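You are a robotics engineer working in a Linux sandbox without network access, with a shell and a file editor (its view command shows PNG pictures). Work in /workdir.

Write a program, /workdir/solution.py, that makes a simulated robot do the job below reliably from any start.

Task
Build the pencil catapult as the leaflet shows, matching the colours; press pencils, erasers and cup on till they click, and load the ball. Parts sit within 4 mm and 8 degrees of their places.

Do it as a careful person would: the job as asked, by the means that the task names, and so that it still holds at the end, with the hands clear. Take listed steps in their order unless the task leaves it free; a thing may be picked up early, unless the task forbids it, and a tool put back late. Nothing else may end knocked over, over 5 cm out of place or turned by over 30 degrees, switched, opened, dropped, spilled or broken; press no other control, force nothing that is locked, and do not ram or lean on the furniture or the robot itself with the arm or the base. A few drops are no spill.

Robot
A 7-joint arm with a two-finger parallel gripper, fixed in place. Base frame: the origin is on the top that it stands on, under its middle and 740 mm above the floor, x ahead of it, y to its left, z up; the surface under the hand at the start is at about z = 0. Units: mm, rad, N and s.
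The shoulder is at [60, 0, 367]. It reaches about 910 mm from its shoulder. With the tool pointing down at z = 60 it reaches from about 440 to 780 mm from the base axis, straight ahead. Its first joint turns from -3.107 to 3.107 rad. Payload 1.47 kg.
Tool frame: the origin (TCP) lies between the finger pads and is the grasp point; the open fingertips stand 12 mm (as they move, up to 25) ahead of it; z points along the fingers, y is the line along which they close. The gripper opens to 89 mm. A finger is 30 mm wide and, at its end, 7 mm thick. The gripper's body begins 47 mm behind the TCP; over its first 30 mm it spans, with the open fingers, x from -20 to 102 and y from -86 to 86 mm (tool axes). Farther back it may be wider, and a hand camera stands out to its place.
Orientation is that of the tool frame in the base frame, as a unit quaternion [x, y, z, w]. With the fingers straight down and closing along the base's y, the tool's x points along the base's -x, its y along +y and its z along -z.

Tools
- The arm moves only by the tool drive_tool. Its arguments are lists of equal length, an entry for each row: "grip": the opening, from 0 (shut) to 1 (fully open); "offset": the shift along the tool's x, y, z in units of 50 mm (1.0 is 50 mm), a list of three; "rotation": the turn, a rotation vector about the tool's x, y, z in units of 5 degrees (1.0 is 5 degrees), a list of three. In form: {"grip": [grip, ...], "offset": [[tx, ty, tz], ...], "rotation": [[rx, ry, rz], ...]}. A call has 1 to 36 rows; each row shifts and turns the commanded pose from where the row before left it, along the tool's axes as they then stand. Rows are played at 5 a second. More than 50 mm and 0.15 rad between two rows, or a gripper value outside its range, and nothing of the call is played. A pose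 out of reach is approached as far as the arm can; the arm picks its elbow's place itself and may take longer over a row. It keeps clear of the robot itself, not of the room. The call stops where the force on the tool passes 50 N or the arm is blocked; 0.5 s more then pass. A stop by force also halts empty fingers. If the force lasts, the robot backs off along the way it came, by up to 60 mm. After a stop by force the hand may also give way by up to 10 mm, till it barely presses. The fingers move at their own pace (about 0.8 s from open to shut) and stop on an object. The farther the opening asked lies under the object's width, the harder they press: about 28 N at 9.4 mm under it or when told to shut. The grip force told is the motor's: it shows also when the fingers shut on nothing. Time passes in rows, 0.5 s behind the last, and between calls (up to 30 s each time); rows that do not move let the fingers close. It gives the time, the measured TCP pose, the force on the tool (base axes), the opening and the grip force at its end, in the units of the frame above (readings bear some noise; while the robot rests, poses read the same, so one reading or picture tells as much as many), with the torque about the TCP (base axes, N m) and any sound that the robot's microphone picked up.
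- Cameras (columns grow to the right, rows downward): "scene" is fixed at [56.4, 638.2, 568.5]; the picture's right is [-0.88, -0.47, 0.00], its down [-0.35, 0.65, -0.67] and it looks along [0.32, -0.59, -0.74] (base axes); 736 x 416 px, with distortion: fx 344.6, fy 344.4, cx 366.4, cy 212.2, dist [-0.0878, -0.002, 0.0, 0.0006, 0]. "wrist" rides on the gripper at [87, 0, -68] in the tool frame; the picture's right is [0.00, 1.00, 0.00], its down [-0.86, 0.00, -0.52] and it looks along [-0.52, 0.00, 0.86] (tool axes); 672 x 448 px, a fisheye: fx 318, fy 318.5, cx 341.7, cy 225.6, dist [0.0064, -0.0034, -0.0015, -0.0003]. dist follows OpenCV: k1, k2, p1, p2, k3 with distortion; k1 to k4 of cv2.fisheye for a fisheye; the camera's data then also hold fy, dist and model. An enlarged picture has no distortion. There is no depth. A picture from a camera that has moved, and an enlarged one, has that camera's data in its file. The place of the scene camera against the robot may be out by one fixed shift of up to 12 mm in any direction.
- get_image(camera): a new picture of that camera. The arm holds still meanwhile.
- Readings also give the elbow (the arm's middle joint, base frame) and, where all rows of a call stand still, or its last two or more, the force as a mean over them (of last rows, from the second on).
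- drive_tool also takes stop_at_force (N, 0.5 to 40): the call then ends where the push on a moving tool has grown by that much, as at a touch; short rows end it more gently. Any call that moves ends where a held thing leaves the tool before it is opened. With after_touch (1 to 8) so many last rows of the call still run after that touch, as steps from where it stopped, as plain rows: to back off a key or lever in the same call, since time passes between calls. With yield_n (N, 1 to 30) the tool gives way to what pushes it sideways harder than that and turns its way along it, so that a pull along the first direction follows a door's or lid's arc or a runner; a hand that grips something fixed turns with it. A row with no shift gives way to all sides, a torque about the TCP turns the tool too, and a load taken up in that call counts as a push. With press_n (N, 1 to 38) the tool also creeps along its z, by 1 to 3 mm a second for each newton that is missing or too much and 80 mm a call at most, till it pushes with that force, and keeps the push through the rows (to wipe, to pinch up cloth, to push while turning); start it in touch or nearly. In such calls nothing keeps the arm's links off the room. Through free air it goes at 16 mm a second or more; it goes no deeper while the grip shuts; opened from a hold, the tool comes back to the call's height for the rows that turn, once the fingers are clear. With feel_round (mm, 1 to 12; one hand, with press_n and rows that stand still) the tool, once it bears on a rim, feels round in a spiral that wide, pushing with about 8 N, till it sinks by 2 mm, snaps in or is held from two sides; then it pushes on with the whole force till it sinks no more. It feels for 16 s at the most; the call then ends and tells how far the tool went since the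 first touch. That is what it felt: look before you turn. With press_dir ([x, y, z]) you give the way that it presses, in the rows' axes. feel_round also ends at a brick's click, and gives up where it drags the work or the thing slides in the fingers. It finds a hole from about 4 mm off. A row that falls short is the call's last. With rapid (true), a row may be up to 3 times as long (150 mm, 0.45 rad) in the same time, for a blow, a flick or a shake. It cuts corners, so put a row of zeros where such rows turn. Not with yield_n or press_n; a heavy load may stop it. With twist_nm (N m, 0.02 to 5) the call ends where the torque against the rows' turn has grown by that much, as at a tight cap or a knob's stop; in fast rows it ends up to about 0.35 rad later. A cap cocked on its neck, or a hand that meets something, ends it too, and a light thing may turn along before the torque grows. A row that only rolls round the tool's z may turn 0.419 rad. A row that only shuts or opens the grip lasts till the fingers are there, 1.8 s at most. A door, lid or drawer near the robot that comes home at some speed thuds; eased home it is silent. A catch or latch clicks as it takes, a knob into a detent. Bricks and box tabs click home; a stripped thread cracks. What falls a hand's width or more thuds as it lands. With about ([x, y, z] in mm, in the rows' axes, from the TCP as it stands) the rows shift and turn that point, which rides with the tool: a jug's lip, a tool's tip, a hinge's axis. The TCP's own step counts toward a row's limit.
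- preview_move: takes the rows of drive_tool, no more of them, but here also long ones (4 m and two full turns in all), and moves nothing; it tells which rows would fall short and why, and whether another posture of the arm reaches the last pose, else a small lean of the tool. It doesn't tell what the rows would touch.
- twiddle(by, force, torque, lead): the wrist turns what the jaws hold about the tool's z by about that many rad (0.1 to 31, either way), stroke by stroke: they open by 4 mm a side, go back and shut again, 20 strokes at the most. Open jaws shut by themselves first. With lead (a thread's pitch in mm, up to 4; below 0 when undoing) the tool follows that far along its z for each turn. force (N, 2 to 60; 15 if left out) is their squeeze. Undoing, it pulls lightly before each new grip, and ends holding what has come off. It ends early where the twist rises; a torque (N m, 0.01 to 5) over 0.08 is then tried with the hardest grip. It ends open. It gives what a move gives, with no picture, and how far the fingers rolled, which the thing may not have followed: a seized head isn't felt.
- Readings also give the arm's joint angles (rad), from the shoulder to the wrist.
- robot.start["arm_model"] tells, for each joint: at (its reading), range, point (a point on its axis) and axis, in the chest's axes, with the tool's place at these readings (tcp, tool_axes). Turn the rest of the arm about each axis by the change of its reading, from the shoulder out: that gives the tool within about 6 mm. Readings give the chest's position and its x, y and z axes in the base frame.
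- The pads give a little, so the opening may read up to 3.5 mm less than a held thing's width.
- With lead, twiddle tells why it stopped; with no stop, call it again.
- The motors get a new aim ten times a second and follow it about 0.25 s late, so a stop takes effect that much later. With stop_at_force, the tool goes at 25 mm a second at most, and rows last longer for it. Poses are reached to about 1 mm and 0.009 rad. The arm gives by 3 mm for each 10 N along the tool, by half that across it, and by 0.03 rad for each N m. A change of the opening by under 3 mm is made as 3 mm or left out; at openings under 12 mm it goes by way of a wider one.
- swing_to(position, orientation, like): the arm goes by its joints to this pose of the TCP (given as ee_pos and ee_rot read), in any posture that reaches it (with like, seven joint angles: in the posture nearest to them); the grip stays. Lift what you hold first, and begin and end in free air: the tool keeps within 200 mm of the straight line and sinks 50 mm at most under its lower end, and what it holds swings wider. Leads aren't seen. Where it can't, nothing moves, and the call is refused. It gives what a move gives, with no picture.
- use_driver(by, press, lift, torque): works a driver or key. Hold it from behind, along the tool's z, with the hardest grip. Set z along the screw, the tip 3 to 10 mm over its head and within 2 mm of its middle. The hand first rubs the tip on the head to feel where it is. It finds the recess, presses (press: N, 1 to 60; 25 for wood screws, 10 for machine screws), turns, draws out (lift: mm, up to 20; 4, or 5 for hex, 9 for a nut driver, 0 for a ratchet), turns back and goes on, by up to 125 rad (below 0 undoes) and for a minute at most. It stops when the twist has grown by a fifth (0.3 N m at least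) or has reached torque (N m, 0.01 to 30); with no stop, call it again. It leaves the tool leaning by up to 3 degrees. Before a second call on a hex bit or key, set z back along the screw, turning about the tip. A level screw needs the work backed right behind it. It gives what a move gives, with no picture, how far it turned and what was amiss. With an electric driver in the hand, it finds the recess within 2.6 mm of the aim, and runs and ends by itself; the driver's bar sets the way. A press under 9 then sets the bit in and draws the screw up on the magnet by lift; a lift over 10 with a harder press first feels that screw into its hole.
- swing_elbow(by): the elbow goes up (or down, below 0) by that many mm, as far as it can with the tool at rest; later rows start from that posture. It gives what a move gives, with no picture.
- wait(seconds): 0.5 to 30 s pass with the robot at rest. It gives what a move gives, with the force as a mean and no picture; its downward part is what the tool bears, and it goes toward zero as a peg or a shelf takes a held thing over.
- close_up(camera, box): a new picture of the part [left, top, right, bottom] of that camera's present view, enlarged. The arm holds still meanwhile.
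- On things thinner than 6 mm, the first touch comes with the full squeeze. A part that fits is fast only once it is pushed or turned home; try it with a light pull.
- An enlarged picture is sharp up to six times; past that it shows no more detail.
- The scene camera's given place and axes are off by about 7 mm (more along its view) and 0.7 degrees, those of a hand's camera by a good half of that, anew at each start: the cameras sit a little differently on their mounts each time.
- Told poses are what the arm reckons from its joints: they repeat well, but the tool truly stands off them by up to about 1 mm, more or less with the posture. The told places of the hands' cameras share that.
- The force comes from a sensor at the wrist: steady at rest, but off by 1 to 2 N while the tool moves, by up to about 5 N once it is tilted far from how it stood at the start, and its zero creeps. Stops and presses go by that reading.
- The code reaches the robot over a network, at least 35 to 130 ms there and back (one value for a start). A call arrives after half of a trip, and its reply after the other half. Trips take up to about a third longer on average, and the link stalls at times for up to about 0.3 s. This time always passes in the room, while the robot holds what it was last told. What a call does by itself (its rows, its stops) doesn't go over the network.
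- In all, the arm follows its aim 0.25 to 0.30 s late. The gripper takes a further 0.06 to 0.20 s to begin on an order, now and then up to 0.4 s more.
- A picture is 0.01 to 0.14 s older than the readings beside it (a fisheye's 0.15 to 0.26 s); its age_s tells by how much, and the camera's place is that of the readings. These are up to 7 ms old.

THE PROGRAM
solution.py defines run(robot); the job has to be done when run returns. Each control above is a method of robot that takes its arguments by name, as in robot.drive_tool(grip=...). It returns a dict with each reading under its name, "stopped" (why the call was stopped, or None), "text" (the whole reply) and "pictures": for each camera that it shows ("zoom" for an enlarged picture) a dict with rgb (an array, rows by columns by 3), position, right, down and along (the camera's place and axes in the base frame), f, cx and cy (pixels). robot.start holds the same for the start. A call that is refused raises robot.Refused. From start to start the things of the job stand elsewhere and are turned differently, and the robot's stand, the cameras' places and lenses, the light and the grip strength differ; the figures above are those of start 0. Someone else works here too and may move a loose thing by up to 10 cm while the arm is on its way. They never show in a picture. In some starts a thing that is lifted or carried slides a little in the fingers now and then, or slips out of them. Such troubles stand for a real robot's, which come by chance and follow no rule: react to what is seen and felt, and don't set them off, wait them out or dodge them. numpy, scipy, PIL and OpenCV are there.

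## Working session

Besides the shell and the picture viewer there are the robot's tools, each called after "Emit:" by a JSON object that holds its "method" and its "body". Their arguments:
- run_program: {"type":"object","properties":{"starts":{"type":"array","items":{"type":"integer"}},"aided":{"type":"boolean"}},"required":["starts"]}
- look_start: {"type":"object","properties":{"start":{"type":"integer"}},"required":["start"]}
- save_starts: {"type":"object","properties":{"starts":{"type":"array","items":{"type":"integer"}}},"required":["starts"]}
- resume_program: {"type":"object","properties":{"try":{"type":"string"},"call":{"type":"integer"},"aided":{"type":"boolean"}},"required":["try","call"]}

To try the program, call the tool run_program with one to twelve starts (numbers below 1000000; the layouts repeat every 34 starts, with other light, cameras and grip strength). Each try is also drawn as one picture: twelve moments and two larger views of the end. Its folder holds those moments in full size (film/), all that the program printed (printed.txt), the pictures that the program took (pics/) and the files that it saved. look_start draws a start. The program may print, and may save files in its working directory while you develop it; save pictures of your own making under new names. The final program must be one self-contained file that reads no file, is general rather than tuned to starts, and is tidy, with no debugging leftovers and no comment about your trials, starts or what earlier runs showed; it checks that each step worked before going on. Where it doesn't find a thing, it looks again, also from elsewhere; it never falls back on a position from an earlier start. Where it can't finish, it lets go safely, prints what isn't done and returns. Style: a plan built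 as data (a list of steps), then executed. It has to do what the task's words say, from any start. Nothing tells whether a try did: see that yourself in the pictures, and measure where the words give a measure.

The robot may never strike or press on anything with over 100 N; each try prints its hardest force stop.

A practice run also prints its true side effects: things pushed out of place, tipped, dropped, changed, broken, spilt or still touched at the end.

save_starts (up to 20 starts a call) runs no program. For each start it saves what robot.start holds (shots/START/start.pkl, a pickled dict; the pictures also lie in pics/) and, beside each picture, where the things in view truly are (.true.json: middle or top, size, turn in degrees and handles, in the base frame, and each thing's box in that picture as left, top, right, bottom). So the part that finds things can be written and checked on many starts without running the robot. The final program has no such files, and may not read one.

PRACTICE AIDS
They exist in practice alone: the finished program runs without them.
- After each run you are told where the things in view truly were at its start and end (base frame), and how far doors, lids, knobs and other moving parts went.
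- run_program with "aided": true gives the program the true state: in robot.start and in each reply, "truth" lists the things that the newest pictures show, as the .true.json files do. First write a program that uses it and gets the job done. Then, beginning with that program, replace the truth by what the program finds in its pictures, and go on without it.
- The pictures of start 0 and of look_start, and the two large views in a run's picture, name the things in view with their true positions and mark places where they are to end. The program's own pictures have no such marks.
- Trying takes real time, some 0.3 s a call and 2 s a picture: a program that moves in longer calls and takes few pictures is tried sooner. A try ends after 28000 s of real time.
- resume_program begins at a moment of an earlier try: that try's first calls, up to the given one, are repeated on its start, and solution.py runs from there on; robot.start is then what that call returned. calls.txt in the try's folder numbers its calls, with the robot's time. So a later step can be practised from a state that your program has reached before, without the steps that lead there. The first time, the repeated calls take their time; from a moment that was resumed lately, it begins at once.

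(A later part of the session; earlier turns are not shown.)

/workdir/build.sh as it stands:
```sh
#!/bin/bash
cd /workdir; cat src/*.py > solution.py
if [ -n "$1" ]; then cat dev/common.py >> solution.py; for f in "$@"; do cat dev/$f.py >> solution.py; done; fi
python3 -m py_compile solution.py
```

Emit:
{"method": "run_program", "body": {"starts": [20,21,22,23,24,25,26,27,28,29,30,31]}}

```text
start 20: the program ran to its end; ended at 757 s after 520 calls; force stops 0; side effects: none; picture: runs/026_start20/film.png
truly, at the start (base frame, mm): black spacer tube middle [282.0, 677.0, 29.0], turned 164.0 degrees; black spacer tube middle [484.0, 55.0, 8.0], turned 79.0 degrees; black spacer tube middle [294.0, 103.0, 29.0], turned -42.0 degrees; black spacer tube middle [321.0, 722.0, 29.0], turned 17.0 degrees; notched bearing block middle [358.0, 600.0, 20.0], turned -90.0 degrees; white keeper bar middle [283.0, 600.0, 24.0], turned -90.0 degrees; notched bearing block middle [358.0, 190.0, 20.0], turned -90.0 degrees; white keeper bar middle [283.0, 190.0, 24.0], turned -90.0 degrees; throwing arm middle [216.0, 400.0, 30.0], turned -90.0 degrees; cork ball middle [414.0, 65.0, 22.0], turned 9.0 degrees; red jumbo pencil middle [428.0, 575.0, 63.0], turned -90.0 degrees; red cap eraser middle [241.0, 147.0, 19.0], turned 108.0 degrees; yellow jumbo pencil middle [428.0, 215.0, 63.0], turned -90.0 degrees; yellow cap eraser middle [140.0, 631.0, 8.0], turned -46.0 degrees; green jumbo pencil middle [428.0, 155.0, 63.0], turned -90.0 degrees; green cap eraser middle [119.0, 603.0, 8.0], turned -14.0 degrees
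truly, at the end (base frame, mm): black spacer tube middle [369.0, 399.0, 47.0], turned 57.0 degrees; black spacer tube middle [297.0, 398.0, 47.0], turned 76.0 degrees; black spacer tube middle [369.0, 343.0, 47.0], turned 110.0 degrees; black spacer tube middle [297.0, 342.0, 47.0], turned 129.0 degrees; notched bearing block middle [298.0, 372.0, 74.0], turned 90.0 degrees; white keeper bar middle [298.0, 371.0, 87.0], turned 89.0 degrees; notched bearing block middle [370.0, 371.0, 74.0], turned 90.0 degrees; white keeper bar middle [369.0, 371.0, 87.0], turned -90.0 degrees; throwing arm middle [333.0, 396.0, 80.0], turned -90.0 degrees; cork ball middle [334.0, 483.0, 103.0], turned 33.0 degrees; red cap eraser middle [297.0, 399.0, 111.0], turned 50.0 degrees; yellow cap eraser middle [297.0, 343.0, 111.0], turned -89.0 degrees; green cap eraser middle [369.0, 399.0, 111.0], turned -105.0 degrees; blue cap eraser middle [369.0, 343.0, 111.0], turned -166.0 degrees; orange throwing cup middle [334.0, 482.0, 94.0], turned -66.0 degrees; catapult base middle [333.0, 396.0, 42.0], turned -90.0 degrees
Trying again (step 3, tube on the red pencil): no hold serves for the tube.
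Trying again (step 3, tube on the red pencil): no hold serves for the tube.
The catapult is built and loaded.

start 21: the program ran to its end; ended at 935 s after 609 calls; force stops 0; side effects: none; picture: runs/026_start21/film.png
truly, at the start (base frame, mm): black spacer tube middle [488.0, 668.0, 8.0], turned -91.0 degrees; black spacer tube middle [303.0, 22.0, 29.0], turned -174.0 degrees; black spacer tube middle [426.0, -15.0, 18.0], turned 138.0 degrees; black spacer tube middle [363.0, 645.0, 29.0], turned -90.0 degrees; notched bearing block middle [347.0, 543.0, 20.0], turned -40.0 degrees; white keeper bar middle [283.0, 550.0, 24.0], turned -90.0 degrees; notched bearing block middle [379.0, 134.0, 20.0], turned 120.0 degrees; white keeper bar middle [283.0, 140.0, 24.0], turned -90.0 degrees; throwing arm middle [216.0, 350.0, 30.0], turned -90.0 degrees; cork ball middle [395.0, 53.0, 22.0], turned -166.0 degrees; red jumbo pencil middle [428.0, 525.0, 63.0], turned -90.0 degrees; red cap eraser middle [197.0, 46.0, 19.0], turned 157.0 degrees; yellow jumbo pencil middle [428.0, 165.0, 63.0], turned -90.0 degrees; yellow cap eraser middle [115.0, 578.0, 8.0], turned 139.0 degrees; green jumbo pencil middle [428.0, 105.0, 63.0], turned -90.0 degrees; green cap eraser middle [219.0, 518.0, 19.0], turned 24.0 degrees
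truly, at the end (base frame, mm): black spacer tube middle [297.0, 348.0, 47.0], turned 30.0 degrees; black spacer tube middle [369.0, 348.0, 47.0], turned 14.0 degrees; notched bearing block middle [298.0, 321.0, 74.0], turned 90.0 degrees; white keeper bar middle [297.0, 321.0, 87.0], turned 90.0 degrees; notched bearing block middle [369.0, 321.0, 74.0], turned -91.0 degrees; white keeper bar middle [369.0, 321.0, 87.0], turned -89.0 degrees; throwing arm middle [334.0, 346.0, 80.0], turned -90.0 degrees; cork ball middle [332.0, 431.0, 103.0], turned -43.0 degrees; red cap eraser middle [297.0, 348.0, 111.0], turned 46.0 degrees; yellow cap eraser middle [297.0, 292.0, 111.0], turned 135.0 degrees; green cap eraser middle [369.0, 349.0, 111.0], turned 134.0 degrees; blue cap eraser middle [369.0, 293.0, 111.0], turned 164.0 degrees; orange throwing cup middle [334.0, 431.0, 94.0], turned 54.0 degrees; catapult base middle [333.0, 345.0, 42.0], turned -90.0 degrees; catapult kit board middle [313.0, 345.0, 16.0], turned -90.0 degrees; catapult leaflet middle [583.0, 345.0, 133.0], turned -90.0 degrees
Trying again (step 3, tube on the red pencil): no hold serves for the tube.
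Trying again (step 3, tube on the red pencil): no hold serves for the tube.
Trying again (step 4, block on yellow and red): the block is not where it was.
The catapult is built and loaded.

start 22: the program ran to its end; ended at 981 s after 529 calls; force stops 0; side effects: none; picture: runs/026_start22/film.png
truly, at the start (base frame, mm): black spacer tube middle [395.0, 719.0, 29.0], turned 99.0 degrees; black spacer tube middle [337.0, 136.0, 29.0], turned -141.0 degrees; black spacer tube middle [352.0, 50.0, 29.0], turned 17.0 degrees; black spacer tube middle [205.0, 714.0, 29.0], turned 125.0 degrees; notched bearing block middle [383.0, 403.0, 20.0], turned 115.0 degrees; white keeper bar middle [233.0, 600.0, 24.0], turned -90.0 degrees; notched bearing block middle [399.0, 284.0, 20.0], turned -100.0 degrees; white keeper bar middle [233.0, 190.0, 24.0], turned -90.0 degrees; throwing arm middle [166.0, 400.0, 30.0], turned -90.0 degrees; cork ball middle [231.0, 62.0, 22.0], turned -75.0 degrees; red jumbo pencil middle [378.0, 575.0, 63.0], turned -90.0 degrees; red cap eraser middle [150.0, 53.0, 19.0], turned -66.0 degrees; yellow jumbo pencil middle [378.0, 215.0, 63.0], turned -90.0 degrees; yellow cap eraser middle [98.0, 607.0, 8.0], turned 88.0 degrees; green jumbo pencil middle [378.0, 155.0, 63.0], turned -90.0 degrees; green cap eraser middle [153.0, 575.0, 30.0], turned -90.0 degrees
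truly, at the end (base frame, mm): notched bearing block middle [320.0, 371.0, 74.0], turned 90.0 degrees; white keeper bar middle [247.0, 371.0, 87.0], turned -90.0 degrees; notched bearing block middle [247.0, 371.0, 74.0], turned -89.0 degrees; white keeper bar middle [319.0, 371.0, 87.0], turned -90.0 degrees; throwing arm middle [283.0, 395.0, 80.0], turned -90.0 degrees; cork ball middle [231.0, 62.0, 22.0], turned -75.0 degrees; red jumbo pencil middle [247.0, 399.0, 66.0], turned -89.0 degrees; red cap eraser middle [179.0, 10.0, 8.0], turned 106.0 degrees; yellow cap eraser middle [247.0, 343.0, 111.0], turned 75.0 degrees; green cap eraser middle [319.0, 399.0, 111.0], turned -58.0 degrees; blue cap eraser middle [319.0, 343.0, 111.0], turned 61.0 degrees; orange throwing cup middle [293.0, 652.0, 22.0], turned -155.0 degrees; orange t-shirt middle [344.0, -94.0, 36.0], its own corners (two of the hem, then the upper outer ends) [[348.0, -173.0, 5.0], [340.0, -101.0, 5.0], [442.0, -45.0, 5.0], [267.0, -149.0, 5.0]], the middle of its top edge [367.0, -10.0, 9.0], 20% lying open; white washing tub middle [353.0, -97.0, 40.0], turned 0.0 degrees; catapult kit board middle [263.0, 395.0, 16.0], turned -90.0 degrees; catapult base middle [283.0, 396.0, 42.0], turned -90.0 degrees
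Trying again (step 7, red eraser on its pencil): no hold serves for the red eraser.
Trying again (step 7, red eraser on its pencil): no hold serves for the red eraser.
Trying again (step 7, red eraser on its pencil): no hold serves for the red eraser.
Trying again (step 7, red eraser on its pencil): no hold serves for the red eraser.
Trying again (step 7, red eraser on its pencil): no hold serves for the red eraser.
Trying again (step 7, red eraser on its pencil): no hold serves for the red eraser.
Trying again (step 7, red eraser on its pencil): no hold serves for the red eraser.
Stopped: no hold serves for the red eraser.
Not done: step 7, red eraser on its pencil; step 8, cup on the arm's peg; step 9, ball in the cup

start 23: the program ran to its end; ended at 797 s after 564 calls; force stops 0; side effects: none; picture: runs/026_start23/film.png
truly, at the start (base frame, mm): black spacer tube middle [737.0, -408.0, 29.0], turned -178.0 degrees; black spacer tube middle [115.0, -276.0, 29.0], turned -129.0 degrees; black spacer tube middle [116.0, -384.0, 29.0], turned 71.0 degrees; black spacer tube middle [669.0, -195.0, 29.0], turned 120.0 degrees; notched bearing block middle [615.0, -323.0, 20.0], turned -147.0 degrees; white keeper bar middle [650.0, -233.0, 24.0], turned -180.0 degrees; notched bearing block middle [306.0, -330.0, 20.0], turned 88.0 degrees; white keeper bar middle [240.0, -233.0, 24.0], turned -180.0 degrees; throwing arm middle [449.0, -166.0, 30.0], turned -180.0 degrees; cork ball middle [168.0, -245.0, 22.0], turned -119.0 degrees; red jumbo pencil middle [625.0, -378.0, 63.0], turned -180.0 degrees; red cap eraser middle [134.0, -164.0, 19.0], turned 42.0 degrees; yellow jumbo pencil middle [265.0, -378.0, 63.0], turned -180.0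 degrees; yellow cap eraser middle [694.0, -90.0, 8.0], turned 116.0 degrees; green jumbo pencil middle [205.0, -378.0, 63.0], turned -180.0 degrees; green cap eraser middle [602.0, -152.0, 19.0], turned 68.0 degrees
truly, at the end (base frame, mm): black spacer tube middle [449.0, -247.0, 47.0], turned 130.0 degrees; black spacer tube middle [392.0, -247.0, 47.0], turned 145.0 degrees; black spacer tube middle [449.0, -319.0, 47.0], turned 94.0 degrees; notched bearing block middle [421.0, -248.0, 74.0], turned 0.0 degrees; white keeper bar middle [421.0, -248.0, 87.0], turned 179.0 degrees; notched bearing block middle [421.0, -320.0, 74.0], turned 0.0 degrees; white keeper bar middle [421.0, -320.0, 87.0], turned -180.0 degrees; throwing arm middle [446.0, -284.0, 80.0], turned 180.0 degrees; cork ball middle [532.0, -282.0, 103.0], turned -94.0 degrees; red cap eraser middle [448.0, -247.0, 111.0], turned -15.0 degrees; yellow cap eraser middle [392.0, -247.0, 111.0], turned 60.0 degrees; green cap eraser middle [448.0, -319.0, 111.0], turned 15.0 degrees; blue cap eraser middle [392.0, -319.0, 111.0], turned 150.0 degrees; orange throwing cup middle [532.0, -284.0, 94.0], turned -17.0 degrees; catapult base middle [445.0, -283.0, 42.0], turned 180.0 degrees; catapult kit board middle [445.0, -263.0, 16.0], turned -180.0 degrees
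Trying again (step 4, block on blue and green): the fingers met something beside the block.
Trying again (step 4, block on blue and green): the fingers met something beside the block.
Trying again (step 4, block on blue and green): the fingers met something beside the block.
Trying again (step 4, block on blue and green): the fingers met something beside the block.
The catapult is built and loaded.

start 24: the program ran to its end; ended at 718 s after 507 calls; force stops 0; side effects: none; picture: runs/026_start24/film.png
truly, at the start (base frame, mm): black spacer tube middle [386.0, 727.0, 8.0], turned 5.0 degrees; black spacer tube middle [407.0, 57.0, 29.0], turned -67.0 degrees; black spacer tube middle [307.0, 58.0, 29.0], turned 101.0 degrees; black spacer tube middle [318.0, 723.0, 8.0], turned -1.0 degrees; notched bearing block middle [358.0, 550.0, 20.0], turned -90.0 degrees; white keeper bar middle [283.0, 550.0, 24.0], turned -90.0 degrees; notched bearing block middle [368.0, 148.0, 20.0], turned 116.0 degrees; white keeper bar middle [283.0, 140.0, 24.0], turned -90.0 degrees; throwing arm middle [216.0, 350.0, 30.0], turned -90.0 degrees; cork ball middle [535.0, 80.0, 11.0], turned -137.0 degrees; red jumbo pencil middle [428.0, 525.0, 63.0], turned -90.0 degrees; red cap eraser middle [242.0, 86.0, 19.0], turned 167.0 degrees; yellow jumbo pencil middle [428.0, 165.0, 63.0], turned -90.0 degrees; yellow cap eraser middle [135.0, 560.0, 8.0], turned -7.0 degrees; green jumbo pencil middle [428.0, 105.0, 63.0], turned -90.0 degrees; green cap eraser middle [203.0, 525.0, 30.0], turned -90.0 degrees
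truly, at the end (base frame, mm): black spacer tube middle [297.0, 349.0, 47.0], turned -61.0 degrees; black spacer tube middle [368.0, 293.0, 47.0], turned 150.0 degrees; black spacer tube middle [297.0, 292.0, 47.0], turned 75.0 degrees; notched bearing block middle [297.0, 321.0, 74.0], turned 91.0 degrees; white keeper bar middle [296.0, 320.0, 87.0], turned 90.0 degrees; notched bearing block middle [369.0, 321.0, 74.0], turned 90.0 degrees; white keeper bar middle [368.0, 321.0, 87.0], turned -90.0 degrees; throwing arm middle [333.0, 345.0, 80.0], turned -90.0 degrees; cork ball middle [332.0, 432.0, 103.0], turned -143.0 degrees; red cap eraser middle [297.0, 348.0, 111.0], turned 90.0 degrees; yellow cap eraser middle [297.0, 292.0, 111.0], turned -15.0 degrees; green cap eraser middle [369.0, 348.0, 111.0], turned -44.0 degrees; blue cap eraser middle [369.0, 292.0, 111.0], turned -44.0 degrees; orange throwing cup middle [333.0, 431.0, 94.0], turned -125.0 degrees; catapult base middle [333.0, 345.0, 42.0], turned -90.0 degrees; catapult kit board middle [313.0, 345.0, 16.0], turned -90.0 degrees
The catapult is built and loaded.

start 25: the program ran to its end; ended at 850 s after 567 calls; force stops 0; side effects: none; picture: runs/026_start25/film.png
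truly, at the start (base frame, mm): black spacer tube middle [220.0, 767.0, 8.0], turned 174.0 degrees; black spacer tube middle [392.0, 120.0, 29.0], turned 131.0 degrees; black spacer tube middle [355.0, 30.0, 22.0], turned 173.0 degrees; black spacer tube middle [371.0, 672.0, 29.0], turned -156.0 degrees; notched bearing block middle [308.0, 600.0, 20.0], turned -90.0 degrees; white keeper bar middle [233.0, 600.0, 24.0], turned -90.0 degrees; notched bearing block middle [340.0, 196.0, 20.0], turned 80.0 degrees; white keeper bar middle [233.0, 190.0, 24.0], turned -90.0 degrees; throwing arm middle [166.0, 400.0, 30.0], turned -90.0 degrees; cork ball middle [405.0, 54.0, 22.0], turned 179.0 degrees; red jumbo pencil middle [378.0, 575.0, 63.0], turned -90.0 degrees; red cap eraser middle [185.0, 106.0, 19.0], turned -141.0 degrees; yellow jumbo pencil middle [378.0, 215.0, 63.0], turned -90.0 degrees; yellow cap eraser middle [166.0, 743.0, 19.0], turned 91.0 degrees; green jumbo pencil middle [378.0, 155.0, 63.0], turned -90.0 degrees; green cap eraser middle [93.0, 578.0, 8.0], turned 97.0 degrees
truly, at the end (base frame, mm): black spacer tube middle [248.0, 399.0, 47.0], turned -149.0 degrees; black spacer tube middle [319.0, 342.0, 47.0], turned 166.0 degrees; black spacer tube middle [247.0, 343.0, 47.0], turned 15.0 degrees; black spacer tube middle [320.0, 398.0, 47.0], turned -88.0 degrees; notched bearing block middle [248.0, 371.0, 74.0], turned 91.0 degrees; white keeper bar middle [247.0, 371.0, 87.0], turned -90.0 degrees; notched bearing block middle [320.0, 371.0, 74.0], turned 89.0 degrees; white keeper bar middle [320.0, 371.0, 87.0], turned -89.0 degrees; throwing arm middle [284.0, 396.0, 80.0], turned -90.0 degrees; cork ball middle [285.0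, 481.0, 103.0], turned -56.0 degrees; red cap eraser middle [247.0, 398.0, 111.0], turned 61.0 degrees; yellow cap eraser middle [247.0, 342.0, 111.0], turned -60.0 degrees; green cap eraser middle [319.0, 398.0, 111.0], turned 150.0 degrees; blue cap eraser middle [319.0, 342.0, 111.0], turned 59.0 degrees; orange throwing cup middle [284.0, 481.0, 94.0], turned 66.0 degrees; catapult base middle [283.0, 395.0, 42.0], turned -90.0 degrees
The catapult is built and loaded.

start 26: the program ran to its end; ended at 844 s after 565 calls; force stops 0; side effects: none; picture: runs/026_start26/film.png
truly, at the start (base frame, mm): black spacer tube middle [260.0, 698.0, 29.0], turned 62.0 degrees; black spacer tube middle [245.0, 63.0, 29.0], turned -15.0 degrees; black spacer tube middle [336.0, 99.0, 29.0], turned -58.0 degrees; black spacer tube middle [273.0, 647.0, 29.0], turned 22.0 degrees; notched bearing block middle [308.0, 600.0, 20.0], turned -90.0 degrees; white keeper bar middle [233.0, 600.0, 24.0], turned -90.0 degrees; notched bearing block middle [299.0, 205.0, 20.0], turned 43.0 degrees; white keeper bar middle [233.0, 190.0, 24.0], turned -90.0 degrees; throwing arm middle [166.0, 400.0, 30.0], turned -90.0 degrees; cork ball middle [405.0, 24.0, 11.0], turned -2.0 degrees; red jumbo pencil middle [378.0, 575.0, 63.0], turned -90.0 degrees; red cap eraser middle [174.0, 144.0, 19.0], turned 110.0 degrees; yellow jumbo pencil middle [378.0, 215.0, 63.0], turned -90.0 degrees; yellow cap eraser middle [86.0, 658.0, 8.0], turned -18.0 degrees; green jumbo pencil middle [378.0, 155.0, 63.0], turned -90.0 degrees; green cap eraser middle [132.0, 587.0, 19.0], turned 51.0 degrees
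truly, at the end (base frame, mm): black spacer tube middle [247.0, 398.0, 47.0], turned -22.0 degrees; black spacer tube middle [320.0, 399.0, 47.0], turned -27.0 degrees; notched bearing block middle [247.0, 370.0, 74.0], turned 91.0 degrees; white keeper bar middle [247.0, 371.0, 87.0], turned -90.0 degrees; notched bearing block middle [319.0, 370.0, 74.0], turned 89.0 degrees; white keeper bar middle [319.0, 370.0, 87.0], turned -89.0 degrees; throwing arm middle [283.0, 395.0, 80.0], turned -90.0 degrees; cork ball middle [283.0, 479.0, 104.0], turned -33.0 degrees; red cap eraser middle [247.0, 399.0, 111.0], turned 135.0 degrees; yellow cap eraser middle [247.0, 343.0, 111.0], turned 105.0 degrees; green cap eraser middle [319.0, 399.0, 111.0], turned 30.0 degrees; blue cap eraser middle [319.0, 343.0, 111.0], turned 60.0 degrees; orange throwing cup middle [283.0, 481.0, 94.0], turned -144.0 degrees; catapult base middle [283.0, 396.0, 42.0], turned -90.0 degrees; catapult kit board middle [263.0, 395.0, 16.0], turned -90.0 degrees; catapult leaflet middle [529.0, 382.0, 133.0], turned -90.0 degrees
Trying again (step 9, ball in the cup): the ball is not where it was.
The catapult is built and loaded.

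start 27: the program ran to its end; ended at 681 s after 518 calls; force stops 0; side effects: none; picture: runs/026_start27/film.png
truly, at the start (base frame, mm): black spacer tube middle [287.0, 616.0, 8.0], turned -178.0 degrees; black spacer tube middle [400.0, -61.0, 29.0], turned 35.0 degrees; black spacer tube middle [330.0, -33.0, 29.0], turned -75.0 degrees; black spacer tube middle [383.0, 587.0, 29.0], turned 22.0 degrees; notched bearing block middle [434.0, 340.0, 20.0], turned -103.0 degrees; white keeper bar middle [283.0, 450.0, 24.0], turned -90.0 degrees; notched bearing block middle [378.0, 70.0, 20.0], turned 79.0 degrees; white keeper bar middle [283.0, 40.0, 24.0], turned -90.0 degrees; throwing arm middle [216.0, 250.0, 30.0], turned -90.0 degrees; cork ball middle [273.0, -99.0, 22.0], turned -161.0 degrees; red jumbo pencil middle [428.0, 425.0, 63.0], turned -90.0 degrees; red cap eraser middle [196.0, -36.0, 19.0], turned 11.0 degrees; yellow jumbo pencil middle [428.0, 65.0, 63.0], turned -90.0 degrees; yellow cap eraser middle [172.0, 571.0, 19.0], turned 0.0 degrees; green jumbo pencil middle [428.0, 5.0, 63.0], turned -90.0 degrees; green cap eraser middle [107.0, 438.0, 8.0], turned 176.0 degrees
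truly, at the end (base frame, mm): black spacer tube middle [297.0, 248.0, 47.0], turned -151.0 degrees; black spacer tube middle [370.0, 248.0, 47.0], turned 35.0 degrees; black spacer tube middle [370.0, 192.0, 47.0], turned -78.0 degrees; black spacer tube middle [298.0, 192.0, 47.0], turned 50.0 degrees; notched bearing block middle [370.0, 220.0, 74.0], turned -91.0 degrees; white keeper bar middle [297.0, 220.0, 87.0], turned -90.0 degrees; notched bearing block middle [297.0, 220.0, 74.0], turned 91.0 degrees; white keeper bar middle [370.0, 221.0, 87.0], turned -89.0 degrees; throwing arm middle [333.0, 244.0, 80.0], turned -90.0 degrees; cork ball middle [332.0, 328.0, 103.0], turned -161.0 degrees; red cap eraser middle [297.0, 249.0, 111.0], turned 59.0 degrees; yellow cap eraser middle [297.0, 193.0, 111.0], turned 165.0 degrees; green cap eraser middle [369.0, 249.0, 111.0], turned 180.0 degrees; blue cap eraser middle [369.0, 193.0, 111.0], turned 149.0 degrees; orange throwing cup middle [333.0, 330.0, 94.0], turned -126.0 degrees; catapult base middle [333.0, 246.0, 42.0], turned -90.0 degrees
Trying again (step 9, ball in the cup): the ball is not where it was.
The catapult is built and loaded.

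start 28: the program ran to its end; ended at 862 s after 611 calls; force stops 1, the hardest at 50 N; side effects: none; picture: runs/026_start28/film.png
truly, at the start (base frame, mm): black spacer tube middle [399.0, 452.0, 29.0], turned 129.0 degrees; black spacer tube middle [495.0, -133.0, 8.0], turned 100.0 degrees; black spacer tube middle [321.0, -170.0, 21.0], turned 1.0 degrees; black spacer tube middle [270.0, 585.0, 8.0], turned -1.0 degrees; notched bearing block middle [416.0, 336.0, 20.0], turned -171.0 degrees; white keeper bar middle [283.0, 400.0, 24.0], turned -90.0 degrees; notched bearing block middle [336.0, 9.0, 20.0], turned 104.0 degrees; white keeper bar middle [283.0, -10.0, 24.0], turned -90.0 degrees; throwing arm middle [216.0, 200.0, 30.0], turned -90.0 degrees; cork ball middle [301.0, -87.0, 22.0], turned 50.0 degrees; red jumbo pencil middle [428.0, 375.0, 63.0], turned -90.0 degrees; red cap eraser middle [234.0, -83.0, 19.0], turned 12.0 degrees; yellow jumbo pencil middle [428.0, 15.0, 63.0], turned -90.0 degrees; yellow cap eraser middle [210.0, 562.0, 12.0], turned 23.0 degrees; green jumbo pencil middle [428.0, -45.0, 63.0], turned -90.0 degrees; green cap eraser middle [135.0, 429.0, 8.0], turned -55.0 degrees
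truly, at the end (base frame, mm): black spacer tube middle [297.0, 199.0, 47.0], turned -150.0 degrees; black spacer tube middle [369.0, 199.0, 47.0], turned -43.0 degrees; black spacer tube middle [297.0, 143.0, 47.0], turned -119.0 degrees; notched bearing block middle [297.0, 172.0, 74.0], turned 90.0 degrees; white keeper bar middle [297.0, 171.0, 87.0], turned -91.0 degrees; notched bearing block middle [369.0, 172.0, 74.0], turned -90.0 degrees; white keeper bar middle [369.0, 171.0, 87.0], turned -90.0 degrees; throwing arm middle [332.0, 196.0, 80.0], turned -90.0 degrees; cork ball middle [331.0, 283.0, 103.0], turned 114.0 degrees; red cap eraser middle [297.0, 199.0, 111.0], turned 90.0 degrees; yellow cap eraser middle [297.0, 143.0, 111.0], turned 45.0 degrees; green cap eraser middle [369.0, 199.0, 111.0], turned 135.0 degrees; blue cap eraser middle [369.0, 143.0, 111.0], turned -60.0 degrees; orange throwing cup middle [332.0, 282.0, 94.0], turned 153.0 degrees; catapult base middle [333.0, 196.0, 42.0], turned -90.0 degrees; catapult kit board middle [313.0, 195.0, 16.0], turned -90.0 degrees
Trying again (step 3, tube on the yellow pencil): the tube was not gripped.
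Trying again (step 3, tube on the yellow pencil): the tube is not where it was.
Trying again (step 4, block on yellow and red): the fingers met something beside the block.
Trying again (step 4, block on yellow and red): the fingers met something beside the block.
Trying again (step 4, block on yellow and red): the fingers met something beside the block.
The catapult is built and loaded.

start 29: the program ran to its end; ended at 813 s after 559 calls; force stops 0; side effects: none; picture: runs/026_start29/film.png
truly, at the start (base frame, mm): black spacer tube middle [368.0, 722.0, 8.0], turned 178.0 degrees; black spacer tube middle [452.0, 23.0, 29.0], turned 105.0 degrees; black spacer tube middle [482.0, 73.0, 8.0], turned 99.0 degrees; black spacer tube middle [336.0, 617.0, 29.0], turned -151.0 degrees; notched bearing block middle [429.0, 386.0, 20.0], turned -71.0 degrees; white keeper bar middle [283.0, 550.0, 24.0], turned -90.0 degrees; notched bearing block middle [381.0, 168.0, 20.0], turned 92.0 degrees; white keeper bar middle [283.0, 140.0, 24.0], turned -90.0 degrees; throwing arm middle [216.0, 350.0, 30.0], turned -90.0 degrees; cork ball middle [324.0, 27.0, 22.0], turned -166.0 degrees; red jumbo pencil middle [428.0, 525.0, 63.0], turned -90.0 degrees; red cap eraser middle [202.0, 60.0, 19.0], turned -159.0 degrees; yellow jumbo pencil middle [428.0, 165.0, 63.0], turned -90.0 degrees; yellow cap eraser middle [117.0, 548.0, 8.0], turned -24.0 degrees; green jumbo pencil middle [428.0, 105.0, 63.0], turned -90.0 degrees; green cap eraser middle [142.0, 519.0, 8.0], turned 105.0 degrees
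truly, at the end (base frame, mm): black spacer tube middle [296.0, 348.0, 47.0], turned 165.0 degrees; black spacer tube middle [297.0, 292.0, 47.0], turned 59.0 degrees; black spacer tube middle [369.0, 348.0, 47.0], turned 97.0 degrees; notched bearing block middle [369.0, 321.0, 74.0], turned -90.0 degrees; white keeper bar middle [297.0, 320.0, 87.0], turned -91.0 degrees; notched bearing block middle [297.0, 321.0, 74.0], turned 90.0 degrees; white keeper bar middle [369.0, 321.0, 87.0], turned -90.0 degrees; throwing arm middle [333.0, 346.0, 80.0], turned -90.0 degrees; cork ball middle [333.0, 430.0, 103.0], turned -135.0 degrees; red cap eraser middle [297.0, 348.0, 111.0], turned 59.0 degrees; yellow cap eraser middle [297.0, 292.0, 111.0], turned 60.0 degrees; green cap eraser middle [369.0, 348.0, 111.0], turned 90.0 degrees; blue cap eraser middle [369.0, 292.0, 111.0], turned 89.0 degrees; orange throwing cup middle [333.0, 431.0, 94.0], turned -40.0 degrees; catapult base middle [333.0, 345.0, 42.0], turned -90.0 degrees; catapult kit board middle [313.0, 345.0, 16.0], turned -90.0 degrees
Trying again (step 2, red pencil in its socket): the red pencil did not come up.
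The catapult is built and loaded.

start 30: the program ran to its end; ended at 705 s after 525 calls; force stops 0; side effects: none; picture: runs/026_start30/film.png
truly, at the start (base frame, mm): black spacer tube middle [296.0, 615.0, 29.0], turned -11.0 degrees; black spacer tube middle [318.0, -42.0, 29.0], turned -116.0 degrees; black spacer tube middle [418.0, 19.0, 29.0], turned 44.0 degrees; black spacer tube middle [333.0, 654.0, 18.0], turned -48.0 degrees; notched bearing block middle [358.0, 500.0, 20.0], turned -90.0 degrees; white keeper bar middle [283.0, 500.0, 24.0], turned -90.0 degrees; notched bearing block middle [351.0, 130.0, 20.0], turned -24.0 degrees; white keeper bar middle [283.0, 90.0, 24.0], turned -90.0 degrees; throwing arm middle [216.0, 300.0, 30.0], turned -90.0 degrees; cork ball middle [377.0, -71.0, 11.0], turned -134.0 degrees; red jumbo pencil middle [428.0, 475.0, 63.0], turned -90.0 degrees; red cap eraser middle [203.0, 55.0, 30.0], turned -90.0 degrees; yellow jumbo pencil middle [428.0, 115.0, 63.0], turned -90.0 degrees; yellow cap eraser middle [178.0, 639.0, 19.0], turned 1.0 degrees; green jumbo pencil middle [428.0, 55.0, 63.0], turned -90.0 degrees; green cap eraser middle [176.0, 494.0, 19.0], turned 20.0 degrees
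truly, at the end (base frame, mm): black spacer tube middle [370.0, 298.0, 47.0], turned -31.0 degrees; black spacer tube middle [297.0, 242.0, 47.0], turned 101.0 degrees; black spacer tube middle [369.0, 241.0, 47.0], turned -29.0 degrees; black spacer tube middle [297.0, 297.0, 47.0], turned -149.0 degrees; notched bearing block middle [297.0, 271.0, 74.0], turned -90.0 degrees; white keeper bar middle [297.0, 270.0, 87.0], turned -90.0 degrees; notched bearing block middle [369.0, 271.0, 74.0], turned 90.0 degrees; white keeper bar middle [369.0, 271.0, 87.0], turned -90.0 degrees; throwing arm middle [334.0, 296.0, 80.0], turned -90.0 degrees; cork ball middle [335.0, 379.0, 103.0], turned 41.0 degrees; red cap eraser middle [297.0, 298.0, 111.0], turned -62.0 degrees; yellow cap eraser middle [297.0, 242.0, 111.0], turned 105.0 degrees; green cap eraser middle [369.0, 298.0, 111.0], turned 180.0 degrees; blue cap eraser middle [369.0, 242.0, 111.0], turned 75.0 degrees; orange throwing cup middle [334.0, 381.0, 94.0], turned 164.0 degrees; catapult base middle [333.0, 295.0, 42.0], turned -90.0 degrees
Trying again (step 7, green eraser on its pencil): the green eraser did not come up.
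The catapult is built and loaded.

start 31: the program ran to its end; ended at 635 s after 484 calls; force stops 0; side effects: none; picture: runs/026_start31/film.png
truly, at the start (base frame, mm): black spacer tube middle [329.0, 719.0, 29.0], turned 43.0 degrees; black spacer tube middle [326.0, 58.0, 29.0], turned -25.0 degrees; black spacer tube middle [387.0, 95.0, 29.0], turned 154.0 degrees; black spacer tube middle [220.0, 779.0, 8.0], turned -13.0 degrees; notched bearing block middle [281.0, 600.0, 20.0], turned 105.0 degrees; white keeper bar middle [233.0, 600.0, 24.0], turned -90.0 degrees; notched bearing block middle [308.0, 190.0, 20.0], turned -90.0 degrees; white keeper bar middle [233.0, 190.0, 24.0], turned -90.0 degrees; throwing arm middle [166.0, 400.0, 30.0], turned -90.0 degrees; cork ball middle [242.0, 82.0, 22.0], turned -78.0 degrees; red jumbo pencil middle [378.0, 575.0, 63.0], turned -90.0 degrees; red cap eraser middle [161.0, 80.0, 19.0], turned 30.0 degrees; yellow jumbo pencil middle [378.0, 215.0, 63.0], turned -90.0 degrees; yellow cap eraser middle [63.0, 646.0, 8.0], turned -21.0 degrees; green jumbo pencil middle [378.0, 155.0, 63.0], turned -90.0 degrees; green cap eraser middle [55.0, 581.0, 8.0], turned -150.0 degrees
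truly, at the end (base frame, mm): black spacer tube middle [319.0, 399.0, 47.0], turned 162.0 degrees; black spacer tube middle [247.0, 342.0, 47.0], turned -69.0 degrees; black spacer tube middle [246.0, 399.0, 47.0], turned -60.0 degrees; notched bearing block middle [247.0, 371.0, 74.0], turned -89.0 degrees; white keeper bar middle [248.0, 371.0, 87.0], turned -90.0 degrees; notched bearing block middle [319.0, 371.0, 74.0], turned -90.0 degrees; white keeper bar middle [319.0, 371.0, 87.0], turned -89.0 degrees; throwing arm middle [283.0, 396.0, 80.0], turned -90.0 degrees; cork ball middle [285.0, 480.0, 104.0], turned -40.0 degrees; red cap eraser middle [247.0, 399.0, 111.0], turned 61.0 degrees; yellow cap eraser middle [247.0, 343.0, 111.0], turned 135.0 degrees; green cap eraser middle [319.0, 399.0, 111.0], turned 30.0 degrees; blue cap eraser middle [319.0, 343.0, 111.0], turned -166.0 degrees; orange throwing cup middle [283.0, 481.0, 94.0], turned -178.0 degrees; catapult base middle [283.0, 396.0, 42.0], turned -90.0 degrees; catapult kit board middle [263.0, 395.0, 16.0], turned -90.0 degrees
The catapult is built and loaded.
```

View /workdir/runs/026_start22/film.png

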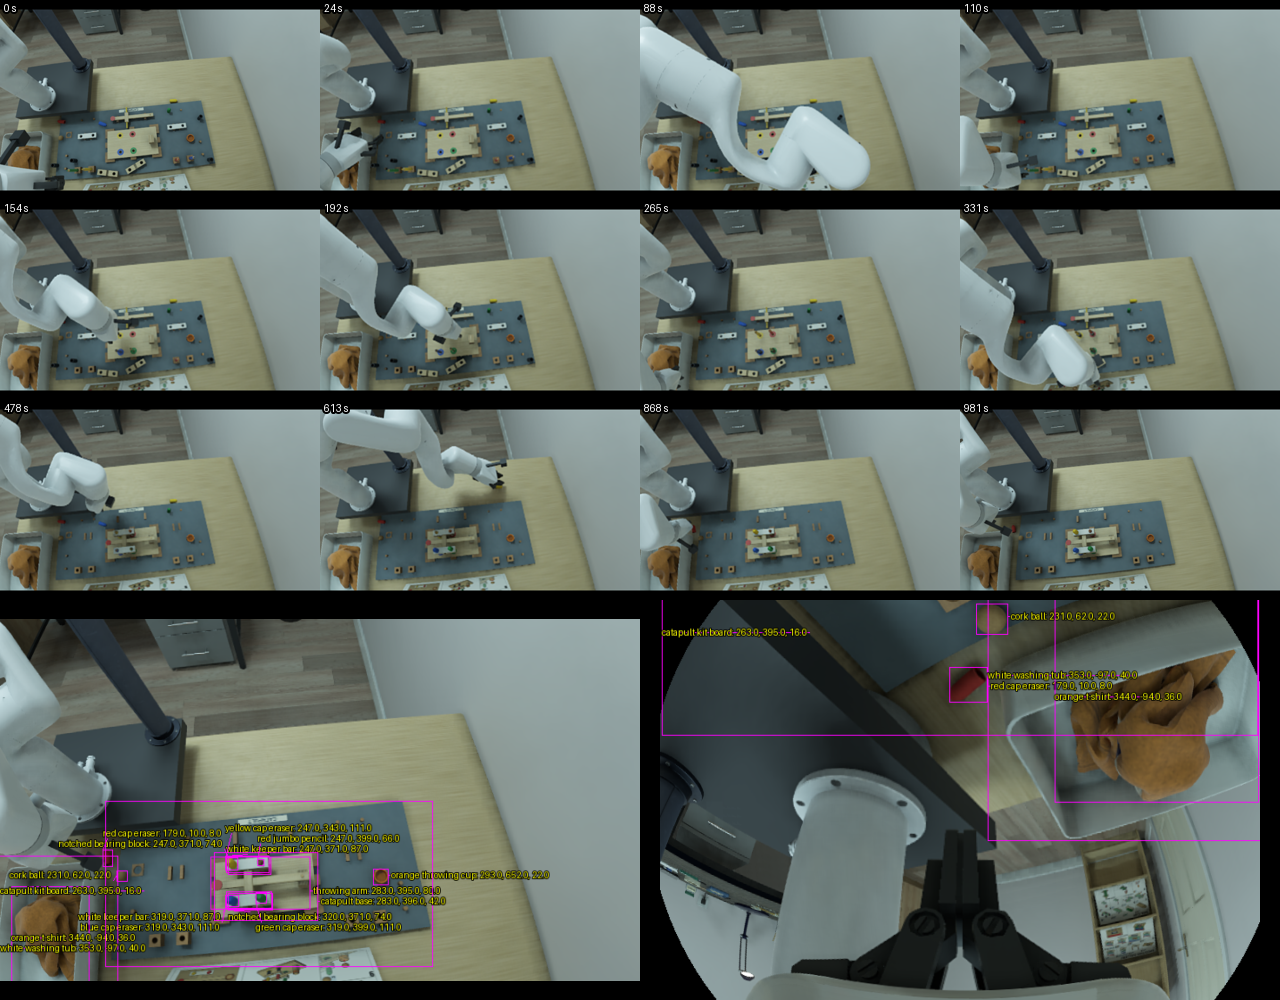

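```bash
cd /workdir; ls runs/026_start28; grep -n -i "stop" runs/026_start28/calls.txt | head -20; head -5 runs/026_start28/calls.txt | cut -c1-300; cat mk.sh; cat dev/main.py
```

```text
calls.txt
film
film.png
pics
printed.txt
solution.py
1 1.6 s swing_to
2 2.7 s wait
3 2.8 s get_image
4 6.5 s swing_to
5 7.7 s wait
#!/bin/bash
# mk.sh [until] [run ckpt]: dev build, optionally resumed
cd /workdir; ./build.sh main $EXTRA
[ -n "$1" ] && echo "UNTIL=$1" >> solution.py
[ -n "$2" ] && echo "RESUME='$(cat runs/$2/ck$3.txt)'" >> solution.py && grep "checkpoint $3 " runs/$2/log.txt
true
import sys, base64, zlib
class Counted:
    def __init__(self, robot, n=0): self._r=robot; self.n=n; self.start=robot.start; self.Refused=robot.Refused
    def __getattr__(self, name):
        f=getattr(self._r,name)
        def g(**k):
            self.n+=1
            try: r=f(**k)
            except self.Refused as e: LASTERR[0]=str(e); raise
            if 'truth' in r: self.truth=r['truth']
            return r
        return g
FITS=[]
_fit=fit_shape
def fit_shape(shape,pose,views,screens,spans,freedom,pivot=None,resting=False,**kw):
    f=_fit(shape,pose,views,screens,spans,freedom,pivot,resting,**kw); who=sys._getframe(1).f_code.co_name
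    k=1
    while who in ('<listcomp>','best','fit_loose','fit_held'): k+=1; who=sys._getframe(k).f_code.co_name
    if who not in ('search','check','fit_slid','<genexpr>') or (who=='check' and f.count>=20 and f.support<0.4):
        P=frame(apply(pose,shape.middle)) if pivot is None else pivot; d=inverse(P)@least_change(shape,pose,f.pose)@P
        log(f"  fit#{len(FITS)} {who} {shape.name} v{[v.number for v in views]} sup={f.support:.2f}/{f.worst:.2f} n={f.count} d={d[:3,3]} {np.degrees(rotvec(d[:3,:3]))} at {f.pose[:3,3]}")
        FITS.append(dict(who=who,shape=shape.name,start=pose,pose=f.pose,views=[v.number for v in views],screens=screens and [(s.pose,s.half,s.rounding) for s in screens.solids],spans=spans,freedom=freedom,pivot=pivot,resting=resting,kw=kw))
    return f
_fs=fit_slid
def fit_slid(shape,pose,tool,view,screens,sideways):
    f=_fs(shape,pose,tool,view,screens,sideways); P=tool@frame((0,0,14)); d=inverse(P)@least_change(shape,pose,f.pose)@P
    log(f"  fit#{len(FITS)} SLID {shape.name} v{view.number} sup={f.support:.2f} n={f.count} d={d[:3,3]} {np.degrees(rotvec(d[:3,:3]))}")
    FITS.append(dict(who='slid',shape=shape.name,start=pose,pose=f.pose,views=[view.number],screens=screens and [(s.pose,s.half,s.rounding) for s in screens.solids],pivot=P))
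    return f
_choose=Builder.choose
def _ch(self,step):
    t=time.time(); p=_choose(self,step); th=p.thing; h=inverse(p.pick.tool)@p.pick.part
    log(f"  plan {'' if p.last else 'REGRIP to '+str(apply(p.place.part,th.shape.middle).round())+str(p.place.part[:3,2])} {th.shape.name} at {th.place.round()} axis {th.pose[:3,2]} c={p.cost:.1f} op={p.pick.opening} pick z{p.pick.tool[:3,2]} place z{p.place.tool[:3,2]} x{p.place.tool[:3,0]} held {h[:3,3].round()} {time.time()-t:.1f}s")
    return p
Builder.choose=_ch
_search=Scene.search
def _se(self,views,*a):
    m=self.missing(); t=time.time(); _search(self,views,*a)
    log(f'  search v{[v.number for v in views]} {time.time()-t:.1f}s', [(x.shape.name, None if x.pose is None else x.place.round().tolist()) for x in m] if len(m)<10 else '')
Scene.search=_se
_tinit=Trouble.__init__
def _ti(self,*a): _tinit(self,*a); log('  TROUBLE',*a)
Trouble.__init__=_ti
def checkpoint(robot,arm,scene,k):
    st=dict(n=robot.n,k=k,arm={a:b for a,b in arm.__dict__.items() if a not in ('robot','model','lens','reply')},lens={**arm.lens,'rgb':arm.lens['rgb']*0},start={a:b for a,b in START.items() if a not in('pictures','truth')},
        things=[(t.pose,t.last_place,t.fitted) for t in scene.things],leaflet=[(s.pose,s.half) for s in scene.leaflet],steps=[])
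    open(f'ck{k}.txt','w').write(base64.b64encode(zlib.compress(pickle.dumps(st))).decode()); log(f'== checkpoint {k} call {robot.n} t={arm.reply["clock"]}')
def save(arm,scene):
    for r in RECORD:
        if isinstance(r['picture']['rgb'],np.ndarray) and r['picture']['rgb'].ndim==3: r['picture']={**r['picture'],'rgb':cv2.imencode('.jpg',r['picture']['rgb'],[1,96,cv2.IMWRITE_JPEG_SAMPLING_FACTOR,cv2.IMWRITE_JPEG_SAMPLING_FACTOR_444])[1]}
    pickle.dump(dict(views=RECORD,kit=arm.kit,error=arm.camera_error,gains=arm.gains,mount=arm.mount,start=START,things=[t.pose for t in scene.things],fits=FITS),open('rec.pkl','wb'))
def boot(robot):
    global START
    if 'RESUME' in globals():
        st=pickle.loads(zlib.decompress(base64.b64decode(RESUME))); now=robot.start; robot=Counted(robot,st['n'])
        START=robot.start={**st['start'],'pictures':{'wrist':st['lens']}}; arm=Arm(robot); arm.__dict__.update(st['arm']); scene=Scene(arm)
        for t,s in zip(scene.things,st['things']): t.pose,t.last_place,t.fitted=s
        if 'leaflet' in st: scene.leaflet=[Solid(*s) for s in st['leaflet']]
        return robot,arm,scene,st['k']
    robot=Counted(robot); START=robot.start; arm=Arm(robot); find_kit(arm); scene=Scene(arm); scene.set_up()
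    log('leaflet',len(scene.leaflet),scene.leaflet[0].pose[:3,3]); log('kit',arm.kit[:3,3],arm.camera_error[:3,3],arm.gains,'missing',[t.shape.name for t in scene.missing()])
    return robot,arm,scene,0
def run(robot):
    robot,arm,scene,k0=boot(robot); b=Builder(arm,scene); t0=time.time()
    try:
        for k in range(k0,globals().get('UNTIL',len(PLAN))):
            arm.pause(); checkpoint(robot,arm,scene,k); log('##',PLAN[k]); b.carry_out(PLAN[k])
        arm.pause(); checkpoint(robot,arm,scene,k+1)
        if k==len(PLAN)-1: print('BUILT',arm.reply['clock'])
    except Exception:
        log(traceback.format_exc()); print(PLAN[k],traceback.format_exc()[-200:])
    try: b.withdraw()
    except Exception: log(traceback.format_exc()); print(traceback.format_exc()[-200:])
    log('real',time.time()-t0); save(arm,scene)
```

```bash
cd /workdir && ./mk.sh && grep -n "UNTIL=" solution.py | head
```

```text
(no output)
```

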